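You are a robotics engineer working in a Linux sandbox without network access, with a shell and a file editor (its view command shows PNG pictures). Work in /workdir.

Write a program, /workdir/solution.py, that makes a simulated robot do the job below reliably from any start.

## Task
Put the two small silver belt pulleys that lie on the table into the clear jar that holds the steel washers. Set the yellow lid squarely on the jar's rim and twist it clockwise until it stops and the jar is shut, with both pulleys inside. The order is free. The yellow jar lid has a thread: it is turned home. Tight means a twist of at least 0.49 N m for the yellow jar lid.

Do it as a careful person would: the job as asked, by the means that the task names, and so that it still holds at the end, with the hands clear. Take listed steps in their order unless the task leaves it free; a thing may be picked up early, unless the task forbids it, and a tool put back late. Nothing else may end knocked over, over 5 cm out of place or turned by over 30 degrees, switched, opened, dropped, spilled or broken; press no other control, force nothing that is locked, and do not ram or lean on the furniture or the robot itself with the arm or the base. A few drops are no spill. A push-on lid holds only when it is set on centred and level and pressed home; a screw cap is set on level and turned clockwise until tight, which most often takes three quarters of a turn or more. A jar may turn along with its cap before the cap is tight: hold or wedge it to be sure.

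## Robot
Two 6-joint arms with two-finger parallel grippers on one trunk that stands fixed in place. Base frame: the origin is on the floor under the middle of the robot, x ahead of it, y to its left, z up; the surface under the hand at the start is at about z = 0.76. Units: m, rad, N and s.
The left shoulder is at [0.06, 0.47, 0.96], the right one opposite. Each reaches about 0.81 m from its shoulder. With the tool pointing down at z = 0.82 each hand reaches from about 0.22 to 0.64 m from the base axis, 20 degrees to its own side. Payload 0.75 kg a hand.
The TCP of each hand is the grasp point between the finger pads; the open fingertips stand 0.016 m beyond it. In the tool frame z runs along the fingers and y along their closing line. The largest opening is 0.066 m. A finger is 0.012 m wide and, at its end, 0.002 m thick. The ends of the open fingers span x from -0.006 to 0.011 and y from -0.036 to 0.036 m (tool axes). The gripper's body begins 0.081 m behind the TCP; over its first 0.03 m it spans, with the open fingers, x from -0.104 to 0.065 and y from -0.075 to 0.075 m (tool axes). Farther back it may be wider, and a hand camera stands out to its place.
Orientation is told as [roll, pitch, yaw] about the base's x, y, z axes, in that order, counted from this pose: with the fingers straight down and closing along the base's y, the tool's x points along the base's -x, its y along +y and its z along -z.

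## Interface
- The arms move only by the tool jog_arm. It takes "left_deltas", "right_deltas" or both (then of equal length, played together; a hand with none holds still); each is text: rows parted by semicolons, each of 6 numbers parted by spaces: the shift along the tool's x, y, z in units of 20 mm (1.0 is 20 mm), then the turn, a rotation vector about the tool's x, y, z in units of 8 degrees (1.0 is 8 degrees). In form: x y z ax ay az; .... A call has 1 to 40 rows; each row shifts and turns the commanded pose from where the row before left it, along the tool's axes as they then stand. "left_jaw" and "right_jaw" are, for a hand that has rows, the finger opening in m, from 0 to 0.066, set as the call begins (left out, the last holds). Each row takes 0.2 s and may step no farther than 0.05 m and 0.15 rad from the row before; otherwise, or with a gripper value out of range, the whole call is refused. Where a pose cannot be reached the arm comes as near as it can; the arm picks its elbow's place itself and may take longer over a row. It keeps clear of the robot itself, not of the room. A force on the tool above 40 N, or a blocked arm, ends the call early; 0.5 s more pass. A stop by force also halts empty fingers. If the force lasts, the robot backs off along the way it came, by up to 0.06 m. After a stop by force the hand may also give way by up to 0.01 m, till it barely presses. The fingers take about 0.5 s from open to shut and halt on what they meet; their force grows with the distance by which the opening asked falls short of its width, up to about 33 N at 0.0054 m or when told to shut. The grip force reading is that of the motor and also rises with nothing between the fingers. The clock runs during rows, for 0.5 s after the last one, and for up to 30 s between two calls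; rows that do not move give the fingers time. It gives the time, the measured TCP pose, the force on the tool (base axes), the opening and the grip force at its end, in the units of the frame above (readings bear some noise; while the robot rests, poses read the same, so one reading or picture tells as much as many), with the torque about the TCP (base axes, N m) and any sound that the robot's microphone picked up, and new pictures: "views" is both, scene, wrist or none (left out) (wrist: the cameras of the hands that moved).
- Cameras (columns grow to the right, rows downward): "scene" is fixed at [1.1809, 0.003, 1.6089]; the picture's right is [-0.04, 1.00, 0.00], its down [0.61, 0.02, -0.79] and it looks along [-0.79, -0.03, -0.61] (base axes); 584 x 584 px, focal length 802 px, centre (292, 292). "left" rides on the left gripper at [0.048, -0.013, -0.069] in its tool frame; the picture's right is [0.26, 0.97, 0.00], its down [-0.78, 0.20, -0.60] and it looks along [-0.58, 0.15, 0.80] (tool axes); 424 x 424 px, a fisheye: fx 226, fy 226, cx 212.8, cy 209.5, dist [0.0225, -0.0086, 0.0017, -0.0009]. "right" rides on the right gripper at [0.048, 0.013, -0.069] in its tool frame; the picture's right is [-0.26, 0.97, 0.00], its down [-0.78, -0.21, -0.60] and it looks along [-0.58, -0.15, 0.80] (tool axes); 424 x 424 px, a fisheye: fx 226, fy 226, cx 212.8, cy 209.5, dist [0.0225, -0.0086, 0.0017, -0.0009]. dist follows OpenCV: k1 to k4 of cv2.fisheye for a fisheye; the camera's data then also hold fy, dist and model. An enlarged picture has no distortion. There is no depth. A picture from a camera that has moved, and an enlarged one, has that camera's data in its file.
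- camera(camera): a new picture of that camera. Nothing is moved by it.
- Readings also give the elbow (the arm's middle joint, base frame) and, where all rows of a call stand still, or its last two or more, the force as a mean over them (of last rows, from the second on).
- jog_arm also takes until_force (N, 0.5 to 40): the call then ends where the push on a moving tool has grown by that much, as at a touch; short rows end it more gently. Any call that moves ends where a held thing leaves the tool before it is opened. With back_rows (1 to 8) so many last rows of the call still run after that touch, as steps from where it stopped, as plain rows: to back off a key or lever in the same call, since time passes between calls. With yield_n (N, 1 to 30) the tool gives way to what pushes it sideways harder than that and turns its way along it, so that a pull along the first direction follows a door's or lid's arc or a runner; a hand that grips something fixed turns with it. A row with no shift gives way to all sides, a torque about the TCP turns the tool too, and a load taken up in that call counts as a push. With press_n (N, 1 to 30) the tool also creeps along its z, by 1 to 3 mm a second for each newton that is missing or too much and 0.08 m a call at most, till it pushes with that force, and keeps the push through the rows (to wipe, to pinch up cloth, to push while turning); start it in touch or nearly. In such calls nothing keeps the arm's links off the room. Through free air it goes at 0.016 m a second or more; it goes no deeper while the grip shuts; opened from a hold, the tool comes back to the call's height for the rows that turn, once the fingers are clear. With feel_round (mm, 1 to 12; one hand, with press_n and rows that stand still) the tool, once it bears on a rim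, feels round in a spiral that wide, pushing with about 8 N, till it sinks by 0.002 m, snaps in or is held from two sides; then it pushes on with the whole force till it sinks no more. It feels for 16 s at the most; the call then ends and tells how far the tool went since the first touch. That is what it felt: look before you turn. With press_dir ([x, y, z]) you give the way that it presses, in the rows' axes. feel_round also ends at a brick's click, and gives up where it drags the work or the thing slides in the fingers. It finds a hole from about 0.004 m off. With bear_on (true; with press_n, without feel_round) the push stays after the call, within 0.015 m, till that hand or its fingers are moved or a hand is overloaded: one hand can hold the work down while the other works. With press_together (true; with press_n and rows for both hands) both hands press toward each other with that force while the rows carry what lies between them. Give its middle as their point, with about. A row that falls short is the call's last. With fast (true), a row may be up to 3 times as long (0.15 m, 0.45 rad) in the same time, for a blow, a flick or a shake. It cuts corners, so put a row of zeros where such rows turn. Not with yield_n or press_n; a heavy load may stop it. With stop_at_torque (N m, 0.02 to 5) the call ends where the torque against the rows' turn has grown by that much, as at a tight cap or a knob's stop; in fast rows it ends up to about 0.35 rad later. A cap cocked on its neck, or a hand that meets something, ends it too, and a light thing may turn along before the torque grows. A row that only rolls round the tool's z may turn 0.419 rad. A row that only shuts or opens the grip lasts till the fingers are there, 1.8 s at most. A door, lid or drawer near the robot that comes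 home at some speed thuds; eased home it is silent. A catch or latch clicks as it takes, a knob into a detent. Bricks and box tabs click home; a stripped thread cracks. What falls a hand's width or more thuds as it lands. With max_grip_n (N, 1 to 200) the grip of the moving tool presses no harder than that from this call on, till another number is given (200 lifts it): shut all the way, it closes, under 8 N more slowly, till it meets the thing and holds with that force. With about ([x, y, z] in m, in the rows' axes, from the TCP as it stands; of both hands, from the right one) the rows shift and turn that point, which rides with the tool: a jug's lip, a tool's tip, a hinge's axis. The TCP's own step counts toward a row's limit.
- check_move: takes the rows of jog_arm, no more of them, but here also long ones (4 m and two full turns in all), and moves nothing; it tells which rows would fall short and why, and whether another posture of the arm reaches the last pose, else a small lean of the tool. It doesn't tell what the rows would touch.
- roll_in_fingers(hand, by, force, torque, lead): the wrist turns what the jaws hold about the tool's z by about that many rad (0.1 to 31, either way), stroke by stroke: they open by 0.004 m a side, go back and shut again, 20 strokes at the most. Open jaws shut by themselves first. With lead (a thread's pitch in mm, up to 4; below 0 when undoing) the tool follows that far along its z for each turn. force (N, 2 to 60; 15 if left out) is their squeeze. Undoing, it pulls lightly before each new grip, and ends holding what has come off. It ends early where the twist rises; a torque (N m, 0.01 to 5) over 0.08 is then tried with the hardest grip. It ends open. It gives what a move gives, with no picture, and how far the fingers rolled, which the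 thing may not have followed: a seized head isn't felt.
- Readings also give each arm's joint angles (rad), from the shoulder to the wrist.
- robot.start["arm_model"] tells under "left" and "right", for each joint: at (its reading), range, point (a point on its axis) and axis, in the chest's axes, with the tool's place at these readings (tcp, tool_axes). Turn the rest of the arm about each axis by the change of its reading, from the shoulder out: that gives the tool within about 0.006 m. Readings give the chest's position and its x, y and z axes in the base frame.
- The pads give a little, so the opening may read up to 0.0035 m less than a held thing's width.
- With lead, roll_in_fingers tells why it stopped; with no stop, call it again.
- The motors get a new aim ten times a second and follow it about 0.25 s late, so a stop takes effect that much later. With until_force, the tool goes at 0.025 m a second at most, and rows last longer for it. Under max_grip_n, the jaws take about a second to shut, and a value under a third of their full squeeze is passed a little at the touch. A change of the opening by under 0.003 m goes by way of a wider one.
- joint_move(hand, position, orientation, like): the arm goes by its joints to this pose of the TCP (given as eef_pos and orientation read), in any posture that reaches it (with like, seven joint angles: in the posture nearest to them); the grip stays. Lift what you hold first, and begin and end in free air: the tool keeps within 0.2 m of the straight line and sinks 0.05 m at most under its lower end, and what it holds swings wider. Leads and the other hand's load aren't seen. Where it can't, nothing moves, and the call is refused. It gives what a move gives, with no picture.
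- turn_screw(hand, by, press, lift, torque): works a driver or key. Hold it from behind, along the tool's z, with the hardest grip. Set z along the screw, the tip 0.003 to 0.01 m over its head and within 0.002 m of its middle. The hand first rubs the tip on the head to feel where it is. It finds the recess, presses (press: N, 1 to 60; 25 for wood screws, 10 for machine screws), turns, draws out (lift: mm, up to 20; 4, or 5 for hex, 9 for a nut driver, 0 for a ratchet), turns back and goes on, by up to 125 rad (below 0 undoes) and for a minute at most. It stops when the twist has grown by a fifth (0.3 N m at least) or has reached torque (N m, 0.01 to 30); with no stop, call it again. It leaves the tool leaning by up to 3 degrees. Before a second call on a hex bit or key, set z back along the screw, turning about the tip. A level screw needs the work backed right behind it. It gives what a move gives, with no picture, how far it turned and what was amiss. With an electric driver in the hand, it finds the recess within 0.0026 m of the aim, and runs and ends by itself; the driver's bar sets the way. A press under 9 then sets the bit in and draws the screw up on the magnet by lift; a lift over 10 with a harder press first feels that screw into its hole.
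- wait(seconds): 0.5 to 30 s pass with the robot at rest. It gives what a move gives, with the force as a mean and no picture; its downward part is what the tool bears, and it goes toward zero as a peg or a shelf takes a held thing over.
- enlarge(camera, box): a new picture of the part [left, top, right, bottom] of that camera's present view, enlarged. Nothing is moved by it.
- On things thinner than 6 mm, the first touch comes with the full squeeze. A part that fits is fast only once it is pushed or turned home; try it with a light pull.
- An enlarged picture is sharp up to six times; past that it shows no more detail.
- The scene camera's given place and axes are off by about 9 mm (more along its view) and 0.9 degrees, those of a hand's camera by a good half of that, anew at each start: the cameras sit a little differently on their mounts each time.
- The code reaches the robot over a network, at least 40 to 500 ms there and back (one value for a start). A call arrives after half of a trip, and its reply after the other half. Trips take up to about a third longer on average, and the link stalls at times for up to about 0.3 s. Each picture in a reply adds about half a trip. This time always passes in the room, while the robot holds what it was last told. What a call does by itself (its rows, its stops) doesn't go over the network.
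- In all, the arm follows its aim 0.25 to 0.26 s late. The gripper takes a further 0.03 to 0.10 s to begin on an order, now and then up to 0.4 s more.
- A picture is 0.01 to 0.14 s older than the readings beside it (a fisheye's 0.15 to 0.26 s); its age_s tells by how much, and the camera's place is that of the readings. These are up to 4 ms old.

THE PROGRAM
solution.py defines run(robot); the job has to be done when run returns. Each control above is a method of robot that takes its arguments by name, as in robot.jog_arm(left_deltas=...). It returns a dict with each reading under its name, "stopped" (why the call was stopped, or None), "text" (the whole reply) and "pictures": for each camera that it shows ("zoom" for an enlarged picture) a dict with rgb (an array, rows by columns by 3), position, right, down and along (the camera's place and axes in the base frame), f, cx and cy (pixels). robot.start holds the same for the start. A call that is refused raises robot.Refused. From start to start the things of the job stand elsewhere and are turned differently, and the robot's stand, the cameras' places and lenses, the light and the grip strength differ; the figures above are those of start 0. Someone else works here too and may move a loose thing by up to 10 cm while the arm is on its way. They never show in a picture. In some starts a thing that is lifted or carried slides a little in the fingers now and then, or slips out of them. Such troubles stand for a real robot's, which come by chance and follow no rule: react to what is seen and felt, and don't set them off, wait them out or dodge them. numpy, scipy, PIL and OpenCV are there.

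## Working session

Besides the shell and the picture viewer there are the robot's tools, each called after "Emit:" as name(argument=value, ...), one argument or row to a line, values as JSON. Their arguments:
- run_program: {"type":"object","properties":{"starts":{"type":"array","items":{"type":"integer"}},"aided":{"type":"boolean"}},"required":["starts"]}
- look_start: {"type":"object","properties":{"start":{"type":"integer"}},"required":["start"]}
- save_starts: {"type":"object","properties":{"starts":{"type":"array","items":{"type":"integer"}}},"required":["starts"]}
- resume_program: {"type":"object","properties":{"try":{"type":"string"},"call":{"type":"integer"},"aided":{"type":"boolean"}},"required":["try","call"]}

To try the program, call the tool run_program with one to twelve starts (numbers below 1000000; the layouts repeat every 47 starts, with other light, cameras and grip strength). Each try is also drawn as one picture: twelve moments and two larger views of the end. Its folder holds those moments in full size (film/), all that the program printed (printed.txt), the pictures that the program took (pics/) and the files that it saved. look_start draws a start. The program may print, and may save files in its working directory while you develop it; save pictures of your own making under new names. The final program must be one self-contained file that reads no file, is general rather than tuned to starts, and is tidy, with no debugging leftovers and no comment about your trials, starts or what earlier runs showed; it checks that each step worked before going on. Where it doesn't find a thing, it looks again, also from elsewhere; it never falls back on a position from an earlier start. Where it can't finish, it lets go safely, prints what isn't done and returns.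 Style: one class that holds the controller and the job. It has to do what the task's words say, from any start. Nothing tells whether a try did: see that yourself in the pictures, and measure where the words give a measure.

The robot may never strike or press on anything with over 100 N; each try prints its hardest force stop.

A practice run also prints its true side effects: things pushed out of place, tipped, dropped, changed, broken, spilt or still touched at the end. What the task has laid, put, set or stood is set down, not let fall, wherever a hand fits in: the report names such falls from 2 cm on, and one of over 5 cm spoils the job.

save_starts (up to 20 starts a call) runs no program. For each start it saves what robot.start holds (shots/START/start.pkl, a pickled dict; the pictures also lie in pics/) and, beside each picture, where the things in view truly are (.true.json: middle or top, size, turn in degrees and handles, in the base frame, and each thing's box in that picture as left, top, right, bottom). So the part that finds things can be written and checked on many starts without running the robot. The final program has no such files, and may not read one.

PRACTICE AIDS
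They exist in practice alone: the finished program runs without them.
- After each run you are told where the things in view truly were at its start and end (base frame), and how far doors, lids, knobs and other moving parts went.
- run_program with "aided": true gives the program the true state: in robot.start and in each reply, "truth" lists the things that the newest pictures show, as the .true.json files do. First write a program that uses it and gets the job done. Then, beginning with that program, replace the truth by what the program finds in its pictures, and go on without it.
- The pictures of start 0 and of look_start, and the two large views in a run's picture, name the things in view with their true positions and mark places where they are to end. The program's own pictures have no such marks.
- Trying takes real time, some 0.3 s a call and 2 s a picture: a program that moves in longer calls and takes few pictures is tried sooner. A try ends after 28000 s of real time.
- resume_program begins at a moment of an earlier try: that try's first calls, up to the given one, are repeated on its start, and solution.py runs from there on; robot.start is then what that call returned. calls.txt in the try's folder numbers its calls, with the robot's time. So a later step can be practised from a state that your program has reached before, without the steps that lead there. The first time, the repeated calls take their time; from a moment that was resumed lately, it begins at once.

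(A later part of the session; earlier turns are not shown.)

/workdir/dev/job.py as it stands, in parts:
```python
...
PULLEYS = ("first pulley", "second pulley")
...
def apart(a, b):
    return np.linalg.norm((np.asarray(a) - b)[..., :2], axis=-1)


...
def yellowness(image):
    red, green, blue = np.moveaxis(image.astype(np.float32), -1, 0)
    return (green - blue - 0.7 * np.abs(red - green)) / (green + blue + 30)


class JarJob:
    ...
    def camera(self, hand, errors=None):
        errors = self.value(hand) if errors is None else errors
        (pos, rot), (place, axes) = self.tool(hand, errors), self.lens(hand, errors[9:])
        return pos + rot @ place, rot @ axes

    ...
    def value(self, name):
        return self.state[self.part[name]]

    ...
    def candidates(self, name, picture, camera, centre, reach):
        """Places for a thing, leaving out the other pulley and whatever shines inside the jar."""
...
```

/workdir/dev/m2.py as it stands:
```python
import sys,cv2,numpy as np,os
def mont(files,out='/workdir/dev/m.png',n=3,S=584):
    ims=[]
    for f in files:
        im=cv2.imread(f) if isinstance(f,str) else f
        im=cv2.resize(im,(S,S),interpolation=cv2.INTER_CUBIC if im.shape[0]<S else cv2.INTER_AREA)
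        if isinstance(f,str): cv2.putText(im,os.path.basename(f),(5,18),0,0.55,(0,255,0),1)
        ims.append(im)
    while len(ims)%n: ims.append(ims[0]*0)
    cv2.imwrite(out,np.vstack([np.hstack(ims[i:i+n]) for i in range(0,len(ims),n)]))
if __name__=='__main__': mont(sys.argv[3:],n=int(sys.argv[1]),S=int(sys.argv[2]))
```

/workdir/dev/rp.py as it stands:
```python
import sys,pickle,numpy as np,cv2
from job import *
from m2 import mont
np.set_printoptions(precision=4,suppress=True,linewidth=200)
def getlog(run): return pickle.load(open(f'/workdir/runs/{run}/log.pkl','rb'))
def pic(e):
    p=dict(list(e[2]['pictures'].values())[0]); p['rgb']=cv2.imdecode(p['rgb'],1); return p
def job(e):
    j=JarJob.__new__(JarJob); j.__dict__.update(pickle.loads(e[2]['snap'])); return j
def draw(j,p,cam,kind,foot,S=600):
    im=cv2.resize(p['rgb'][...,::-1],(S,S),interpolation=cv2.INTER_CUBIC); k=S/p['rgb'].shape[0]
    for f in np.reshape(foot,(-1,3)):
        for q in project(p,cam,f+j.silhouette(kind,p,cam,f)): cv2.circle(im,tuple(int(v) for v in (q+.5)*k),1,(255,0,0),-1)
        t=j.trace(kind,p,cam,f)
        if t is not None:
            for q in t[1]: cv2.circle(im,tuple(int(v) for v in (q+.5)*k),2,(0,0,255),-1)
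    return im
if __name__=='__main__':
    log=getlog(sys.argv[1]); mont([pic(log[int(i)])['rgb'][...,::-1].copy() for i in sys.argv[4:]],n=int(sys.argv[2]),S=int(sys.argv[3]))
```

```bash
cd /workdir/dev && cat > fv.py <<'EOF'
import sys
from rp import *
ims=[]
for a in sys.argv[3:]:
    run,i,name=a.split(':'); log=getlog(run); i=int(i); k=i
    while log[k][0]!='camera': k-=1
    j=job(log[k]); h=log[k][1]['camera']; name={'1':PULLEYS[0],'2':PULLEYS[1]}.get(name,name); cam=j.camera(h); p=pic(log[k])
    c=sorted(j.candidates(name,p,cam,j.value(name),0.14),key=lambda f:apart(f,j.value(name))); print(a,j.value(name),c)
    f=c[0] if c else j.value(name)
    ims.append(draw(j,p,cam,j.kind[name],f))
    ims.append(draw(j,pic(log[k+1]),cam,j.kind[name],f) if log[k+1][0]=='enlarge' else np.dstack([(yellowness(p['rgb'])*500).clip(0,255).astype(np.uint8)]*3))
mont(ims,n=int(sys.argv[1]),S=int(sys.argv[2]))
EOF
python3 fv.py 4 450 022_start8:230:jar 022_start12:284:jar 022_start24:181:jar 022_start27:284:jar 022_start27:375:jar 022_start46:254:jar
```

```text
022_start8:230:jar [0.4323 0.1199 0.8076] []
022_start12:284:jar [ 0.4292 -0.1212  0.8042] [array([ 0.4296, -0.119 ,  0.8098])]
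022_start24:181:jar [0.4293 0.1232 0.8059] [array([0.4214, 0.1264, 0.8128])]
022_start27:284:jar [ 0.4279 -0.1215  0.8041] [array([ 0.4251, -0.1207,  0.8113])]
022_start27:375:jar [ 0.4582 -0.1182  0.7597] [array([ 0.4587, -0.1173,  0.7597])]
022_start46:254:jar [0.4361 0.1283 0.8115] [array([0.432 , 0.1284, 0.8163])]
```

View /workdir/dev/m.png

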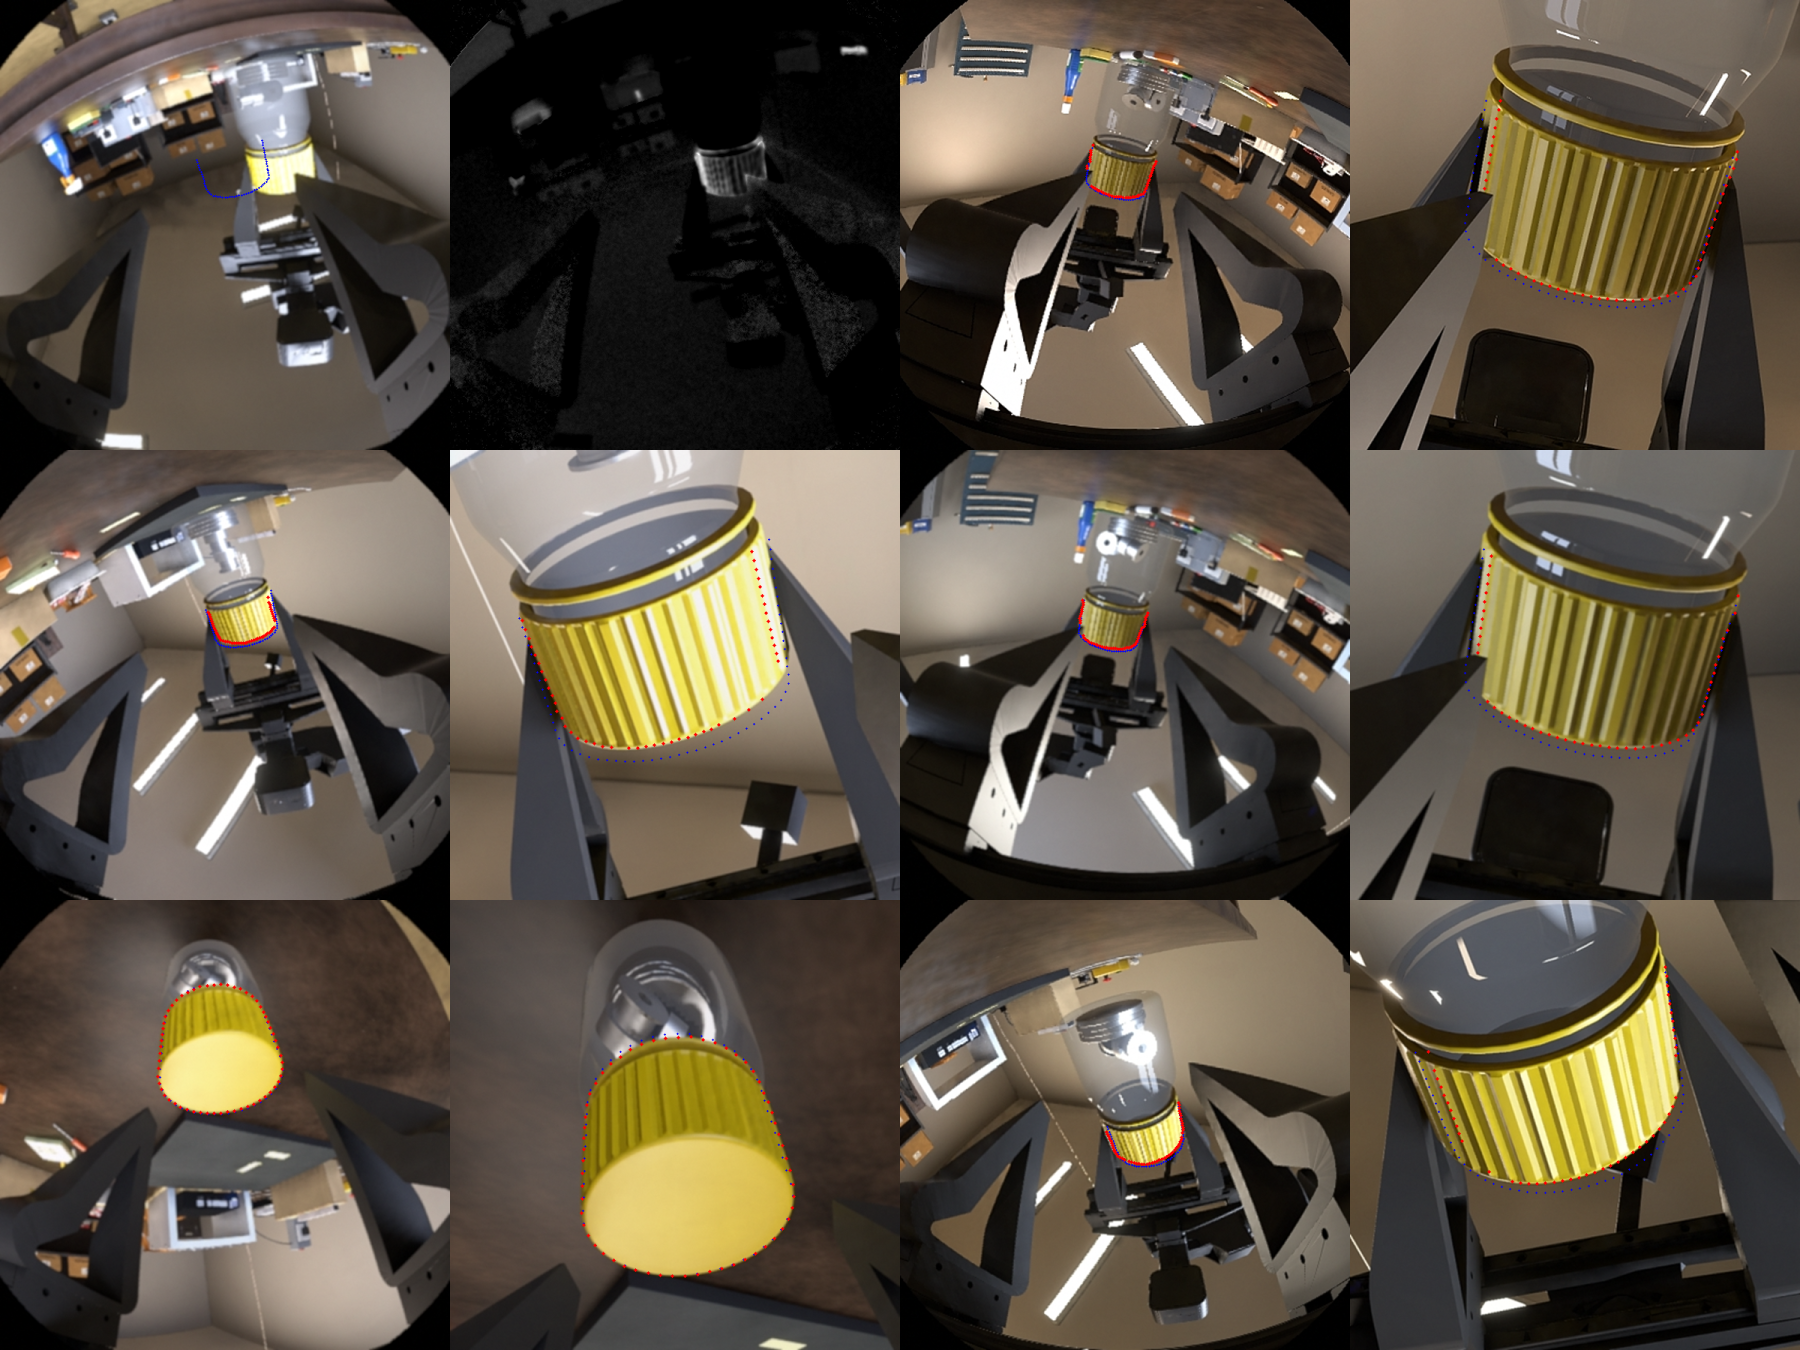

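```bash
cd /workdir/runs && grep -nE "> cap" 022_start35/trace.txt; awk '$1>=92 && $1<=112 || /TRUTH/ || /errors/' 022_start35/trace.txt | grep -v "fish.*False" | cut -c1-200 | head -60; echo; sed -n 1,75p 022_start31/trace.txt | grep -vE "False| nd " | cut -c1-200 | tail -22; cd ../dev;  python3 fv.py 4 400 022_start8:34:1 022_start35:96:lid 022_start35:110:lid 022_start31:27:1
```

```text
132: 94  97.8 > cap
150: 99 105.2 > cap
187:117 124.8 > cap
219:133 144.1 > cap
251:149 163.0 > cap
      errors [ -4.  -7.  -1. -15.  44.  21.   0.  -1.  -3.   3.   1.  -2.  -6.  -6.   1.]
      errors [ -4.  -7.  -1. -15.  44.  21.   0.  -1.  -3.   3.   1.  -2.  -6.  -6.   1.]
      TRUTH pulley [0.535, -0.7, 0.768] y86 t2 | jar [0.473, -0.75, 0.808] y-44 t0 | lid [0.311, -0.834, 0.775] y-135 t0 |
      TRUTH pulley [0.471, -0.749, 0.784] y177 t0 | pulley [0.501, -0.506, 0.768] y163 t0 | jar [0.473, -0.75, 0.808] y-44 t0 | lid [0.311, -0.834, 0.775] y-135 t0 |
      errors [ -4. -12.   4. -15.  47.  16.   1.  -2.  -3.   3.   2.  -2.  -5.  -5.   2.]
      errors [ -4. -12.   4. -15.  47.  16.   1.  -2.  -3.   3.   2.  -2.  -5.  -5.   2.]
      TRUTH pulley [0.471, -0.749, 0.784] y177 t0 | pulley [0.503, -0.506, 0.768] y154 t0 | jar [0.473, -0.75, 0.808] y-44 t0 | lid [0.311, -0.834, 0.775] y-135 t0 |
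      TRUTH pulley [0.475, -0.751, 0.784] y-178 t31 | pulley [0.484, -0.758, 0.796] y123 t31 | jar [0.473, -0.75, 0.808] y-44 t0 | lid [0.311, -0.834, 0.775] y-135 t0 |
 94  97.8    mv r err [-0.9 -2.3 -2.1] [ 0.4588 -0.7576  0.9029] z[-0.2  0.4] F[4.2, -2.5, -8.9] T[-0.12, -0.01, 0.02] o0.0211
 94  97.8 > cap
 94  97.8 > locate lid
 94  97.8 > locate jar
 94  97.8 > locate jar
 94  97.8 > locate lid
 94  97.8 > fetch right lid [ 0.4618 -0.7571  0.8324]
 94  97.8 > survey right lid
      errors [ -4.  -9.   6. -13.  44.  15.   1.  -2.  -1.   3.   1.  -2.  -5.  -4.   1.]
 95 100.8    mv r err [-0.5  0.7 -4.4] [ 0.2993 -0.8391  0.9206] z[-0.5  0.5] F[9.7, -14.3, -4.0] T[-0.09, -0.12, -0.04] o0.0214
 96 100.8 !! fetch RuntimeError('lost sight of the lid')
 96 100.8 !! cap RuntimeError('lost sight of the lid')
 96 100.8 > recover
      TRUTH pulley [0.313, -0.836, 0.842] y162 t32 | pulley [0.32, -0.846, 0.853] y101 t32 | jar [0.313, -0.835, 0.866] y-65 t1 | lid [0.311, -0.834, 0.775] y-135 t0 |
 98 103.2    mv r err [ 0.3 -0.4 -1.6] [ 0.2996 -0.8395  0.9434] z[-0.6  0.7] F[1.1, -1.6, -9.3] T[-0.26, -0.2, -0.03] o0.0214
 99 105.2 > cap
 99 105.2 > locate lid
100 109.2    mv r err [ 0.1 -0.8  0.1] [ 0.3    -0.8405  0.9651] z[-0.1 -0.2] F[-9.1, 15.7, -4.7] T[-0.34, -0.26, 0.0] o0.0215
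102 109.2    see r lid zoom  True [ 0.2997 -0.8406  0.76  ] rel [-0.3 -0.9 -0.2]
102 109.2 > survey right lid
      errors [ -4.  -8.   6. -13.  45.  15.   1.  -2.  -1.   3.   1.  -2.  -5.  -4.   1.]
102 109.2 > locate jar
102 109.2 > locate jar
102 109.2 > locate lid
102 109.2 > fetch right lid [ 0.4619 -0.757   0.8324]
102 109.2 > survey right lid
      errors [ -4.  -8.   6. -13.  45.  15.   1.  -2.  -1.   3.   1.  -2.  -5.  -4.   1.]
103 111.1    mv r err [ 0.3  0.6 -1. ] [ 0.3   -0.84   0.924] z[0.1 0.1] F[1.8, -2.3, 6.1] T[0.27, 0.35, 0.0] o0.0215
105 111.1    see r lid zoom  True [ 0.2995 -0.8405  0.7599] rel [-0.5  0.2 -0.2]
105 111.1 > plan_grip right lid [ 0.4619 -0.757   0.8324]
105 111.1 > take right lid
106 113.4    mv r err [-0.3 -0.6 -1.7] [ 0.2993 -0.8411  0.9033] z[-0.  -0.1] F[2.7, -3.2, 6.0] T[0.43, 0.12, -0.03] o0.0655
107 115.0    mv r err [-0.1 -3.1  5.6] [ 0.2995 -0.8436  0.8245] z[ 0.4 -0.9] F[-1.2, -5.1, 12.4] T[0.3, 0.19, 0.1] o0.0650
109 115.0    see r lid zoom  True [ 0.2995 -0.8404  0.76  ] rel [-0.1  0.1  0.2]
109 115.0 > lower right [ 0.2995 -0.8404  0.785 ]
110 116.5    nd r [-0.2 -1.6 34.8] lag 4.6 [ 0.2993 -0.842   0.8197] z[ 0.2 -0.2] F[0.7, -4.1, 6.1] T[0.32, 0.17, 0.1] o0.0651 -0.01
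111 117.3    nd r [-0.1 -1.1 32.4] lag 6.3 [ 0.2994 -0.8415  0.8173] z[ 0.3 -0.1] F[0.1, -6.2, 13.1] T[0.65, 0.3, 0.1] o0.0649 -0.02
112 118.2    nd r [-0.4 -1.6 31.3] lag 9.2 [ 0.2991 -0.842   0.8162] z[ 0.4 -0.2] F[-1.3, -3.2, 16.9] T[0.82, 0.23, 0.09] o0.0650 -0.05
      TRUTH pulley [0.43, -0.719, 0.768] y-4 t90 | pulley [0.412, -0.686, 0.768] y60 t90 | jar [0.354, -0.76, 0.788] y-49 t91 | lid [0.311, -0.834, 0.775] y-135 t0 |
      errors [ -4.  -7.   5. -12.  46.  15.   1.  -2.  -0.   3.   1.  -2.  -5.  -4.   1.]
      TRUTH pulley [0.431, -0.719, 0.768] y-3 t90 | pulley [0.412, -0.686, 0.768] y60 t90 | jar [0.356, -0.757, 0.788] y-51 t91 | lid [0.311, -0.834, 0.775] y-135 t0 |
      errors [ -4.  -7.   5. -12.  46.  15.   1.  -3.  -0.   3.   1.  -2.  -5.  -4.   1.]
      TRUTH pulley [0.431, -0.719, 0.768] y-3 t90 | pulley [0.412, -0.686, 0.768] y60 t90 | jar [0.356, -0.755, 0.788] y-53 t91 | lid [0.311, -0.834, 0.775] y-135 t0 |
      errors [ -4.  -7.   5. -12.  46.  15.   1.  -3.   0.   3.   1.  -2.  -5.  -4.   1.]
      TRUTH pulley [0.433, -0.719, 0.768] y1 t90 | pulley [0.413, -0.686, 0.768] y62 t90 | jar [0.361, -0.748, 0.788] y-53 t91 | lid [0.311, -0.833, 0.775] y-136 t0 |
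      TRUTH pulley [0.433, -0.719, 0.768] y1 t90 | pulley [0.413, -0.686, 0.768] y62 t90 | jar [0.361, -0.748, 0.788] y-53 t91 | lid [0.509, -0.776, 0.893] y-135 t1 |
      TRUTH pulley [0.433, -0.719, 0.768] y1 t90 | pulley [0.413, -0.686, 0.768] y62 t90 | jar [0.361, -0.748, 0.788] y-53 t91 | lid [0.313, -0.837, 0.775] y-137 t0 |

 28  37.4    see l first pulley zoom  True [ 0.4605 -0.0049  0.7598] rel [-0.1 -0.1 -0.6]
 28  37.4 > lower left [ 0.4561 -0.0033  0.7809]
      = lower -0.0008193235232862861
 38  50.2 !! take RuntimeError('the left hand has no proper grip on the pulley')
 38  50.2 !! fetch RuntimeError('the left hand has no proper grip on the pulley')
 38  50.2 !! stow RuntimeError('the left hand has no proper grip on the pulley')
 38  50.2 > recover
      TRUTH pulley [0.458, 0.06, 0.768] y-177 t0 | pulley [0.265, 0.008, 0.768] y-97 t0 | jar [0.425, 0.137, 0.808] y-156 t0 | lid [0.41, -0.12, 0.775] y-90 t0 |
 40  52.2 > let_go left 0.02
       [ 0.4561 -0.0021  0.7787] z[22.8 -7.7] F[-4.1, 5.9, 6.1] T[0.07, 0.08, -0.05] o0.0200
      TRUTH pulley [0.458, 0.06, 0.768] y-177 t0 | pulley [0.265, 0.008, 0.768] y-97 t0 | jar [0.425, 0.137, 0.808] y-156 t0 | lid [0.41, -0.12, 0.775] y-90 t0 |
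 43  58.2    mv l err [-1.8 -1.4  2.2] [ 0.4544 -0.0034  0.9472] z[22.7 -8. ] F[-2.9, 4.4, -9.8] T[-0.28, -0.27, -0.08] o0.0196
 44  60.7 > stow first pulley
 44  60.7 > locate jar
 44  60.7 > locate first pulley
 45  65.6    mv r err [-1.2 -0.5 -3. ] [ 0.4269 -0.0357  0.962 ] z[ 9.2 11.1] F[-17.0, -19.0, -5.1] T[0.28, -0.32, -0.04] o0.0660
 46  65.6    see r lid fish  True [ 0.4108 -0.1167  0.76  ] rel [ -3.3  -4.4 -12.8]
 47  65.6    see r first pulley zoom  True [0.4617 0.0634 0.76  ] rel [ 5.5 68.3  5.1]
 47  65.6 > survey right first pulley
 48  68.2    mv r err [-2.2 -1.2 -1.9] [ 0.4099 -0.0036  0.9931] z[14.3 19. ] F[16.4, 22.5, 4.7] T[-0.27, 0.32, -0.06] o0.0660
 49  68.2    see r jar fish  True [0.4258 0.1391 0.7602] rel [2.1 1.5 3.9]
 50  68.2    see r first pulley zoom  True [0.4595 0.0632 0.76  ] rel [0.3 0.1 0.1]
022_start8:34:1 [0.48   0.7214 0.7599] [array([0.46  , 0.6554, 0.7599]), array([0.512 , 0.5944, 0.7599]), array([0.619 , 0.7324, 0.7599]), array([0.597 , 0.8094, 0.7599])]
022_start35:96:lid [ 0.2999 -0.8398  0.76  ] []
022_start35:110:lid [ 0.2995 -0.8405  0.7599] [array([ 0.2986, -0.8405,  0.7599])]
022_start31:27:1 [ 0.4608 -0.0052  0.7599] [array([ 0.4598, -0.0052,  0.7599]), array([ 0.4268, -0.0042,  0.7599]), array([0.5368, 0.0078, 0.7599]), array([ 0.5758, -0.0422,  0.7599]), array([0.5378, 0.1058, 0.7599]), array([ 0.5998, -0.1132,  0.7599])]
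```

View /workdir/dev/m.png

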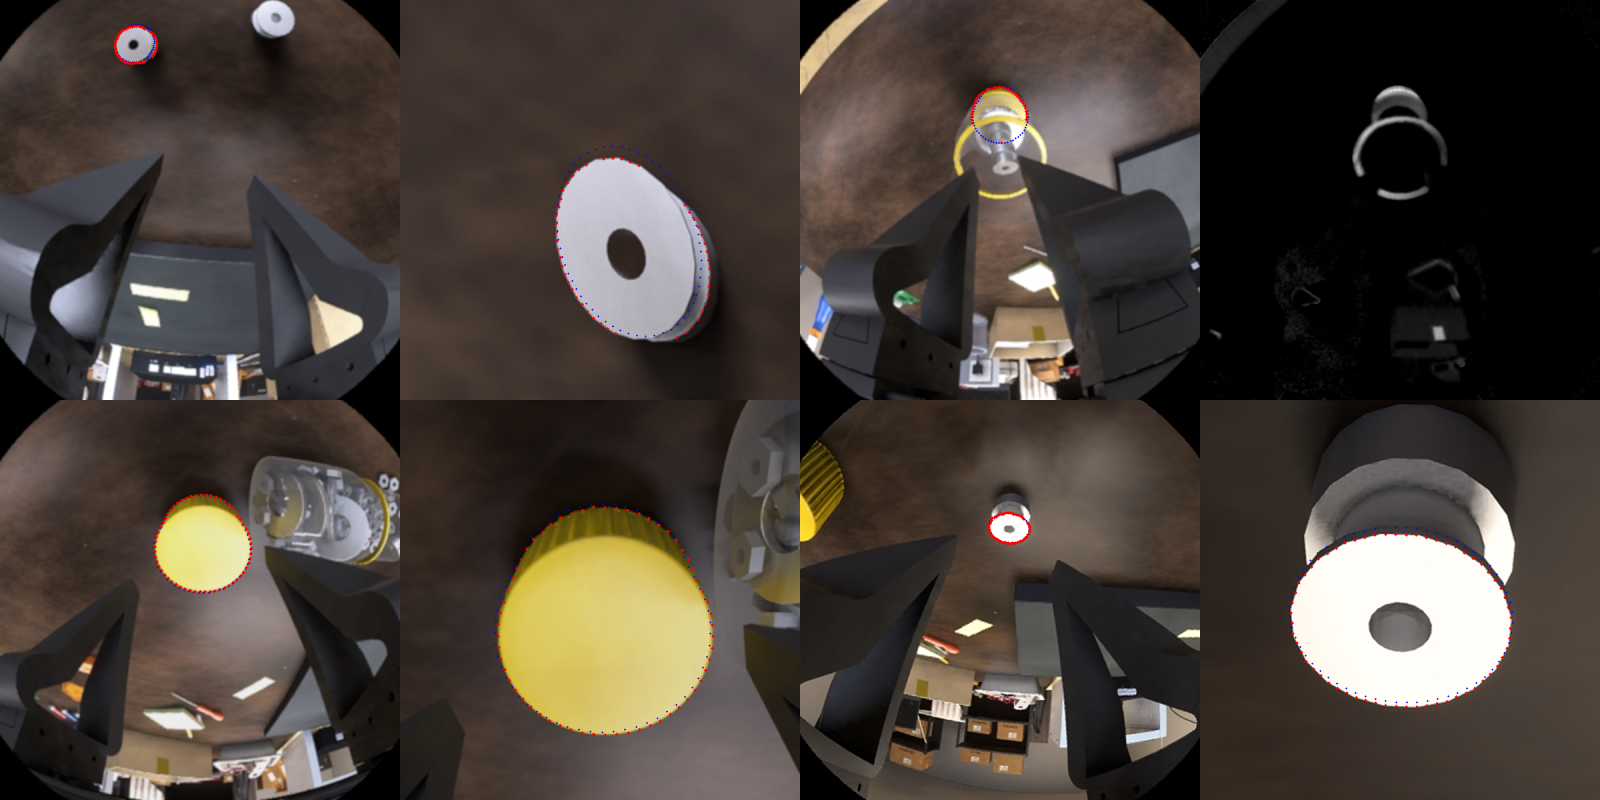

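```bash
cd /workdir/runs && grep -h -A1 "> let_go .* 0.02" 022_start*/trace.txt | grep -v -E "let_go|--" | cut -c1-110; sed -n 118,130p 022_start35/trace.txt | cut -c1-170; cd ../dev; cat t_side.py
```

```text
       [ 0.4752 -0.0852  0.8627] z[7.5 6.4] F[5.1, 5.0, 4.6] T[-0.19, 0.29, 0.02] o0.0225
       [ 0.4744 -0.0841  0.8665] z[7.1 6.7] F[-7.0, -6.4, 1.9] T[0.16, -0.27, 0.03] o0.0218
       [0.6075 0.4056 0.8651] z[ 5.4 -1.1] F[-4.0, 1.6, -1.7] T[-0.05, -0.13, -0.01] o0.0229
       [0.6077 0.4053 0.8651] z[5.5 0.3] F[-5.3, 0.3, -0.8] T[0.09, -0.11, 0.0] o0.0221
       [0.4535 0.0223 0.865 ] z[  9.5 -10.5] F[-5.4, 6.1, 3.3] T[-0.07, 0.04, 0.04] o0.0206
       [0.4508 0.0232 0.8637] z[  9.1 -10.5] F[-6.3, 7.5, 0.9] T[-0.11, -0.2, 0.01] o0.0201
       [0.2923 0.1895 0.8638] z[0.5 0.2] F[-1.3, 0.0, 0.4] T[0.01, -0.06, 0.02] o0.0223
       [0.2915 0.1893 0.8648] z[0.2 0.3] F[0.2, 0.1, -0.5] T[0.03, -0.01, 0.0] o0.0231
       [ 0.5191 -0.0406  0.8678] z[17.5 16.1] F[3.0, 2.3, 5.0] T[-0.22, 0.37, 0.01] o0.0228
       [ 0.5199 -0.0415  0.8669] z[17.7 15.9] F[-0.1, -1.1, 4.1] T[-0.05, 0.16, 0.01] o0.0228
       [ 0.4561 -0.0021  0.7787] z[22.8 -7.7] F[-4.1, 5.9, 6.1] T[0.07, 0.08, -0.05] o0.0200
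       [0.3656 0.077  0.8657] z[-0.2  0.7] F[3.5, -4.1, 4.9] T[0.18, 0.24, 0.06] o0.0221
       [0.3649 0.0773 0.8647] z[-0.   0.3] F[2.7, -3.7, 4.2] T[0.24, 0.31, -0.01] o0.0222
       [0.5502 0.6062 0.8632] z[-0.2  0.1] F[4.3, 0.9, 4.7] T[-0.21, 0.31, 0.02] o0.0201
       [0.55   0.6061 0.8648] z[-0.3 -0.1] F[3.8, 0.8, 4.9] T[-0.19, 0.34, 0.02] o0.0216
       [ 0.4622 -0.7568  0.8644] z[-0.3  0.1] F[1.4, -1.3, 5.2] T[0.32, 0.3, 0.0] o0.0220
       [ 0.4597 -0.7554  0.8632] z[0.2 0.4] F[-1.6, 0.3, 4.6] T[0.04, 0.07, 0.0] o0.0208
       [0.4862 0.0025 0.8656] z[ 16.  -17.6] F[3.3, -4.1, 1.6] T[0.03, 0.11, -0.02] o0.0225
       [0.4848 0.0027 0.8656] z[ 16.1 -17.9] F[2.4, -2.9, 5.8] T[0.34, 0.28, -0.02] o0.0227
       [0.6585 0.5066 0.8655] z[19.6  1.2] F[-11.8, -0.2, 2.3] T[-0.12, -0.32, 0.01] o0.0228
       [0.6609 0.5064 0.8631] z[19.5  1.7] F[-14.3, -0.5, 1.8] T[-0.1, -0.28, -0.02] o0.0217
       [0.5252 0.3942 0.9034] z[-0.2 -0.4] F[-11.3, 2.4, 0.0] T[0.09, -0.3, -0.07] o0.0199
       [0.5581 0.48   0.9037] z[-0.1 -0.3] F[3.5, 0.7, 0.5] T[-0.03, 0.32, 0.01] o0.0200
 85  87.8    see r jar zoom  True [ 0.4618 -0.7571  0.7604] rel [0.  0.2 0.3]
 85  87.8    see r lid fish  True [ 0.2999 -0.8398  0.76  ] rel [-0.1  0.  -0. ]
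 85  87.8 > lower right [ 0.4599 -0.7558  0.8641]
 86  89.2    nd r [ 0.3 -0.8 18.5] lag -1.7 [ 0.4603 -0.7566  0.8827] z[-0.2  0.1] F[3.9, -1.9, 6.3] T[0.25, 0.36, 0.01] o0.0154 -0.02
 87  90.1    nd r [-0.3 -0.6 15.1] lag -1.0 [ 0.4597 -0.7564  0.8793] z[-0.1  0.1] F[3.8, -1.7, 6.8] T[0.26, 0.33, -0.05] o0.0154 -0.02
 88  90.9    nd r [ 0.1 -0.7 10.7] lag -1.6 [ 0.46   -0.7565  0.8748] z[-0.2  0.1] F[4.2, -1.1, 6.1] T[0.27, 0.36, -0.01] o0.0154 -0.03
 89  91.8    nd r [-1.1 -0.1  6.4] lag -1.8 [ 0.4588 -0.7559  0.8705] z[-0.2  0.1] F[2.3, -2.7, 6.6] T[0.24, 0.34, -0.01] o0.0154 0.0
 90  92.7    nd r [-0.4 -0.   1.6] lag -2.7 [ 0.4595 -0.7559  0.8657] z[-0.1  0.2] F[2.9, -2.4, 6.4] T[0.17, 0.36, 0.05] o0.0154 -0.05
 91  93.5    nd r [-0.2  0.2 -0.1] lag -2.8 [ 0.4598 -0.7556  0.864 ] z[-0.1  0.2] F[0.6, -0.7, 6.0] T[0.19, 0.39, 0.04] o0.0154 -0.04
      = lower -0.00013837945027450615
 91  93.5 > let_go right 0.021400000000000002
       [ 0.4597 -0.7554  0.8632] z[0.2 0.4] F[-1.6, 0.3, 4.6] T[0.04, 0.07, 0.0] o0.0208
      TRUTH pulley [0.475, -0.751, 0.784] y-178 t31 | pulley [0.484, -0.758, 0.796] y123 t31 | jar [0.473, -0.75, 0.808] y-44 t0 | lid [0.311, -0.834, 0.775] y-135 t0 |
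from rp import *
log=getlog('018_start3'); ims=[]
for i,e in enumerate(log):
    if e[0]=='camera' and e[1]['camera']=='right' and i>100:
        j=job(e);p=pic(e);cam=j.camera('right'); c=j.candidates('jar',p,cam,j.value('jar'),0.14); z=pic(log[i+1])
        ims+=[draw(j,p,cam,'capped jar',c),draw(j,z,cam,'capped jar',c[0])]
        for q in (p,z):
            j=job(e); print(i,j.measure('right','jar',q,c[0]),j.value('jar'),j.tool('right')[1].T@(j.value('jar')-j.tool('right')[0]),(j.value('right')[:9]*1000).round())
mont(ims[:2]+ims[-1:],n=3,S=560)
```

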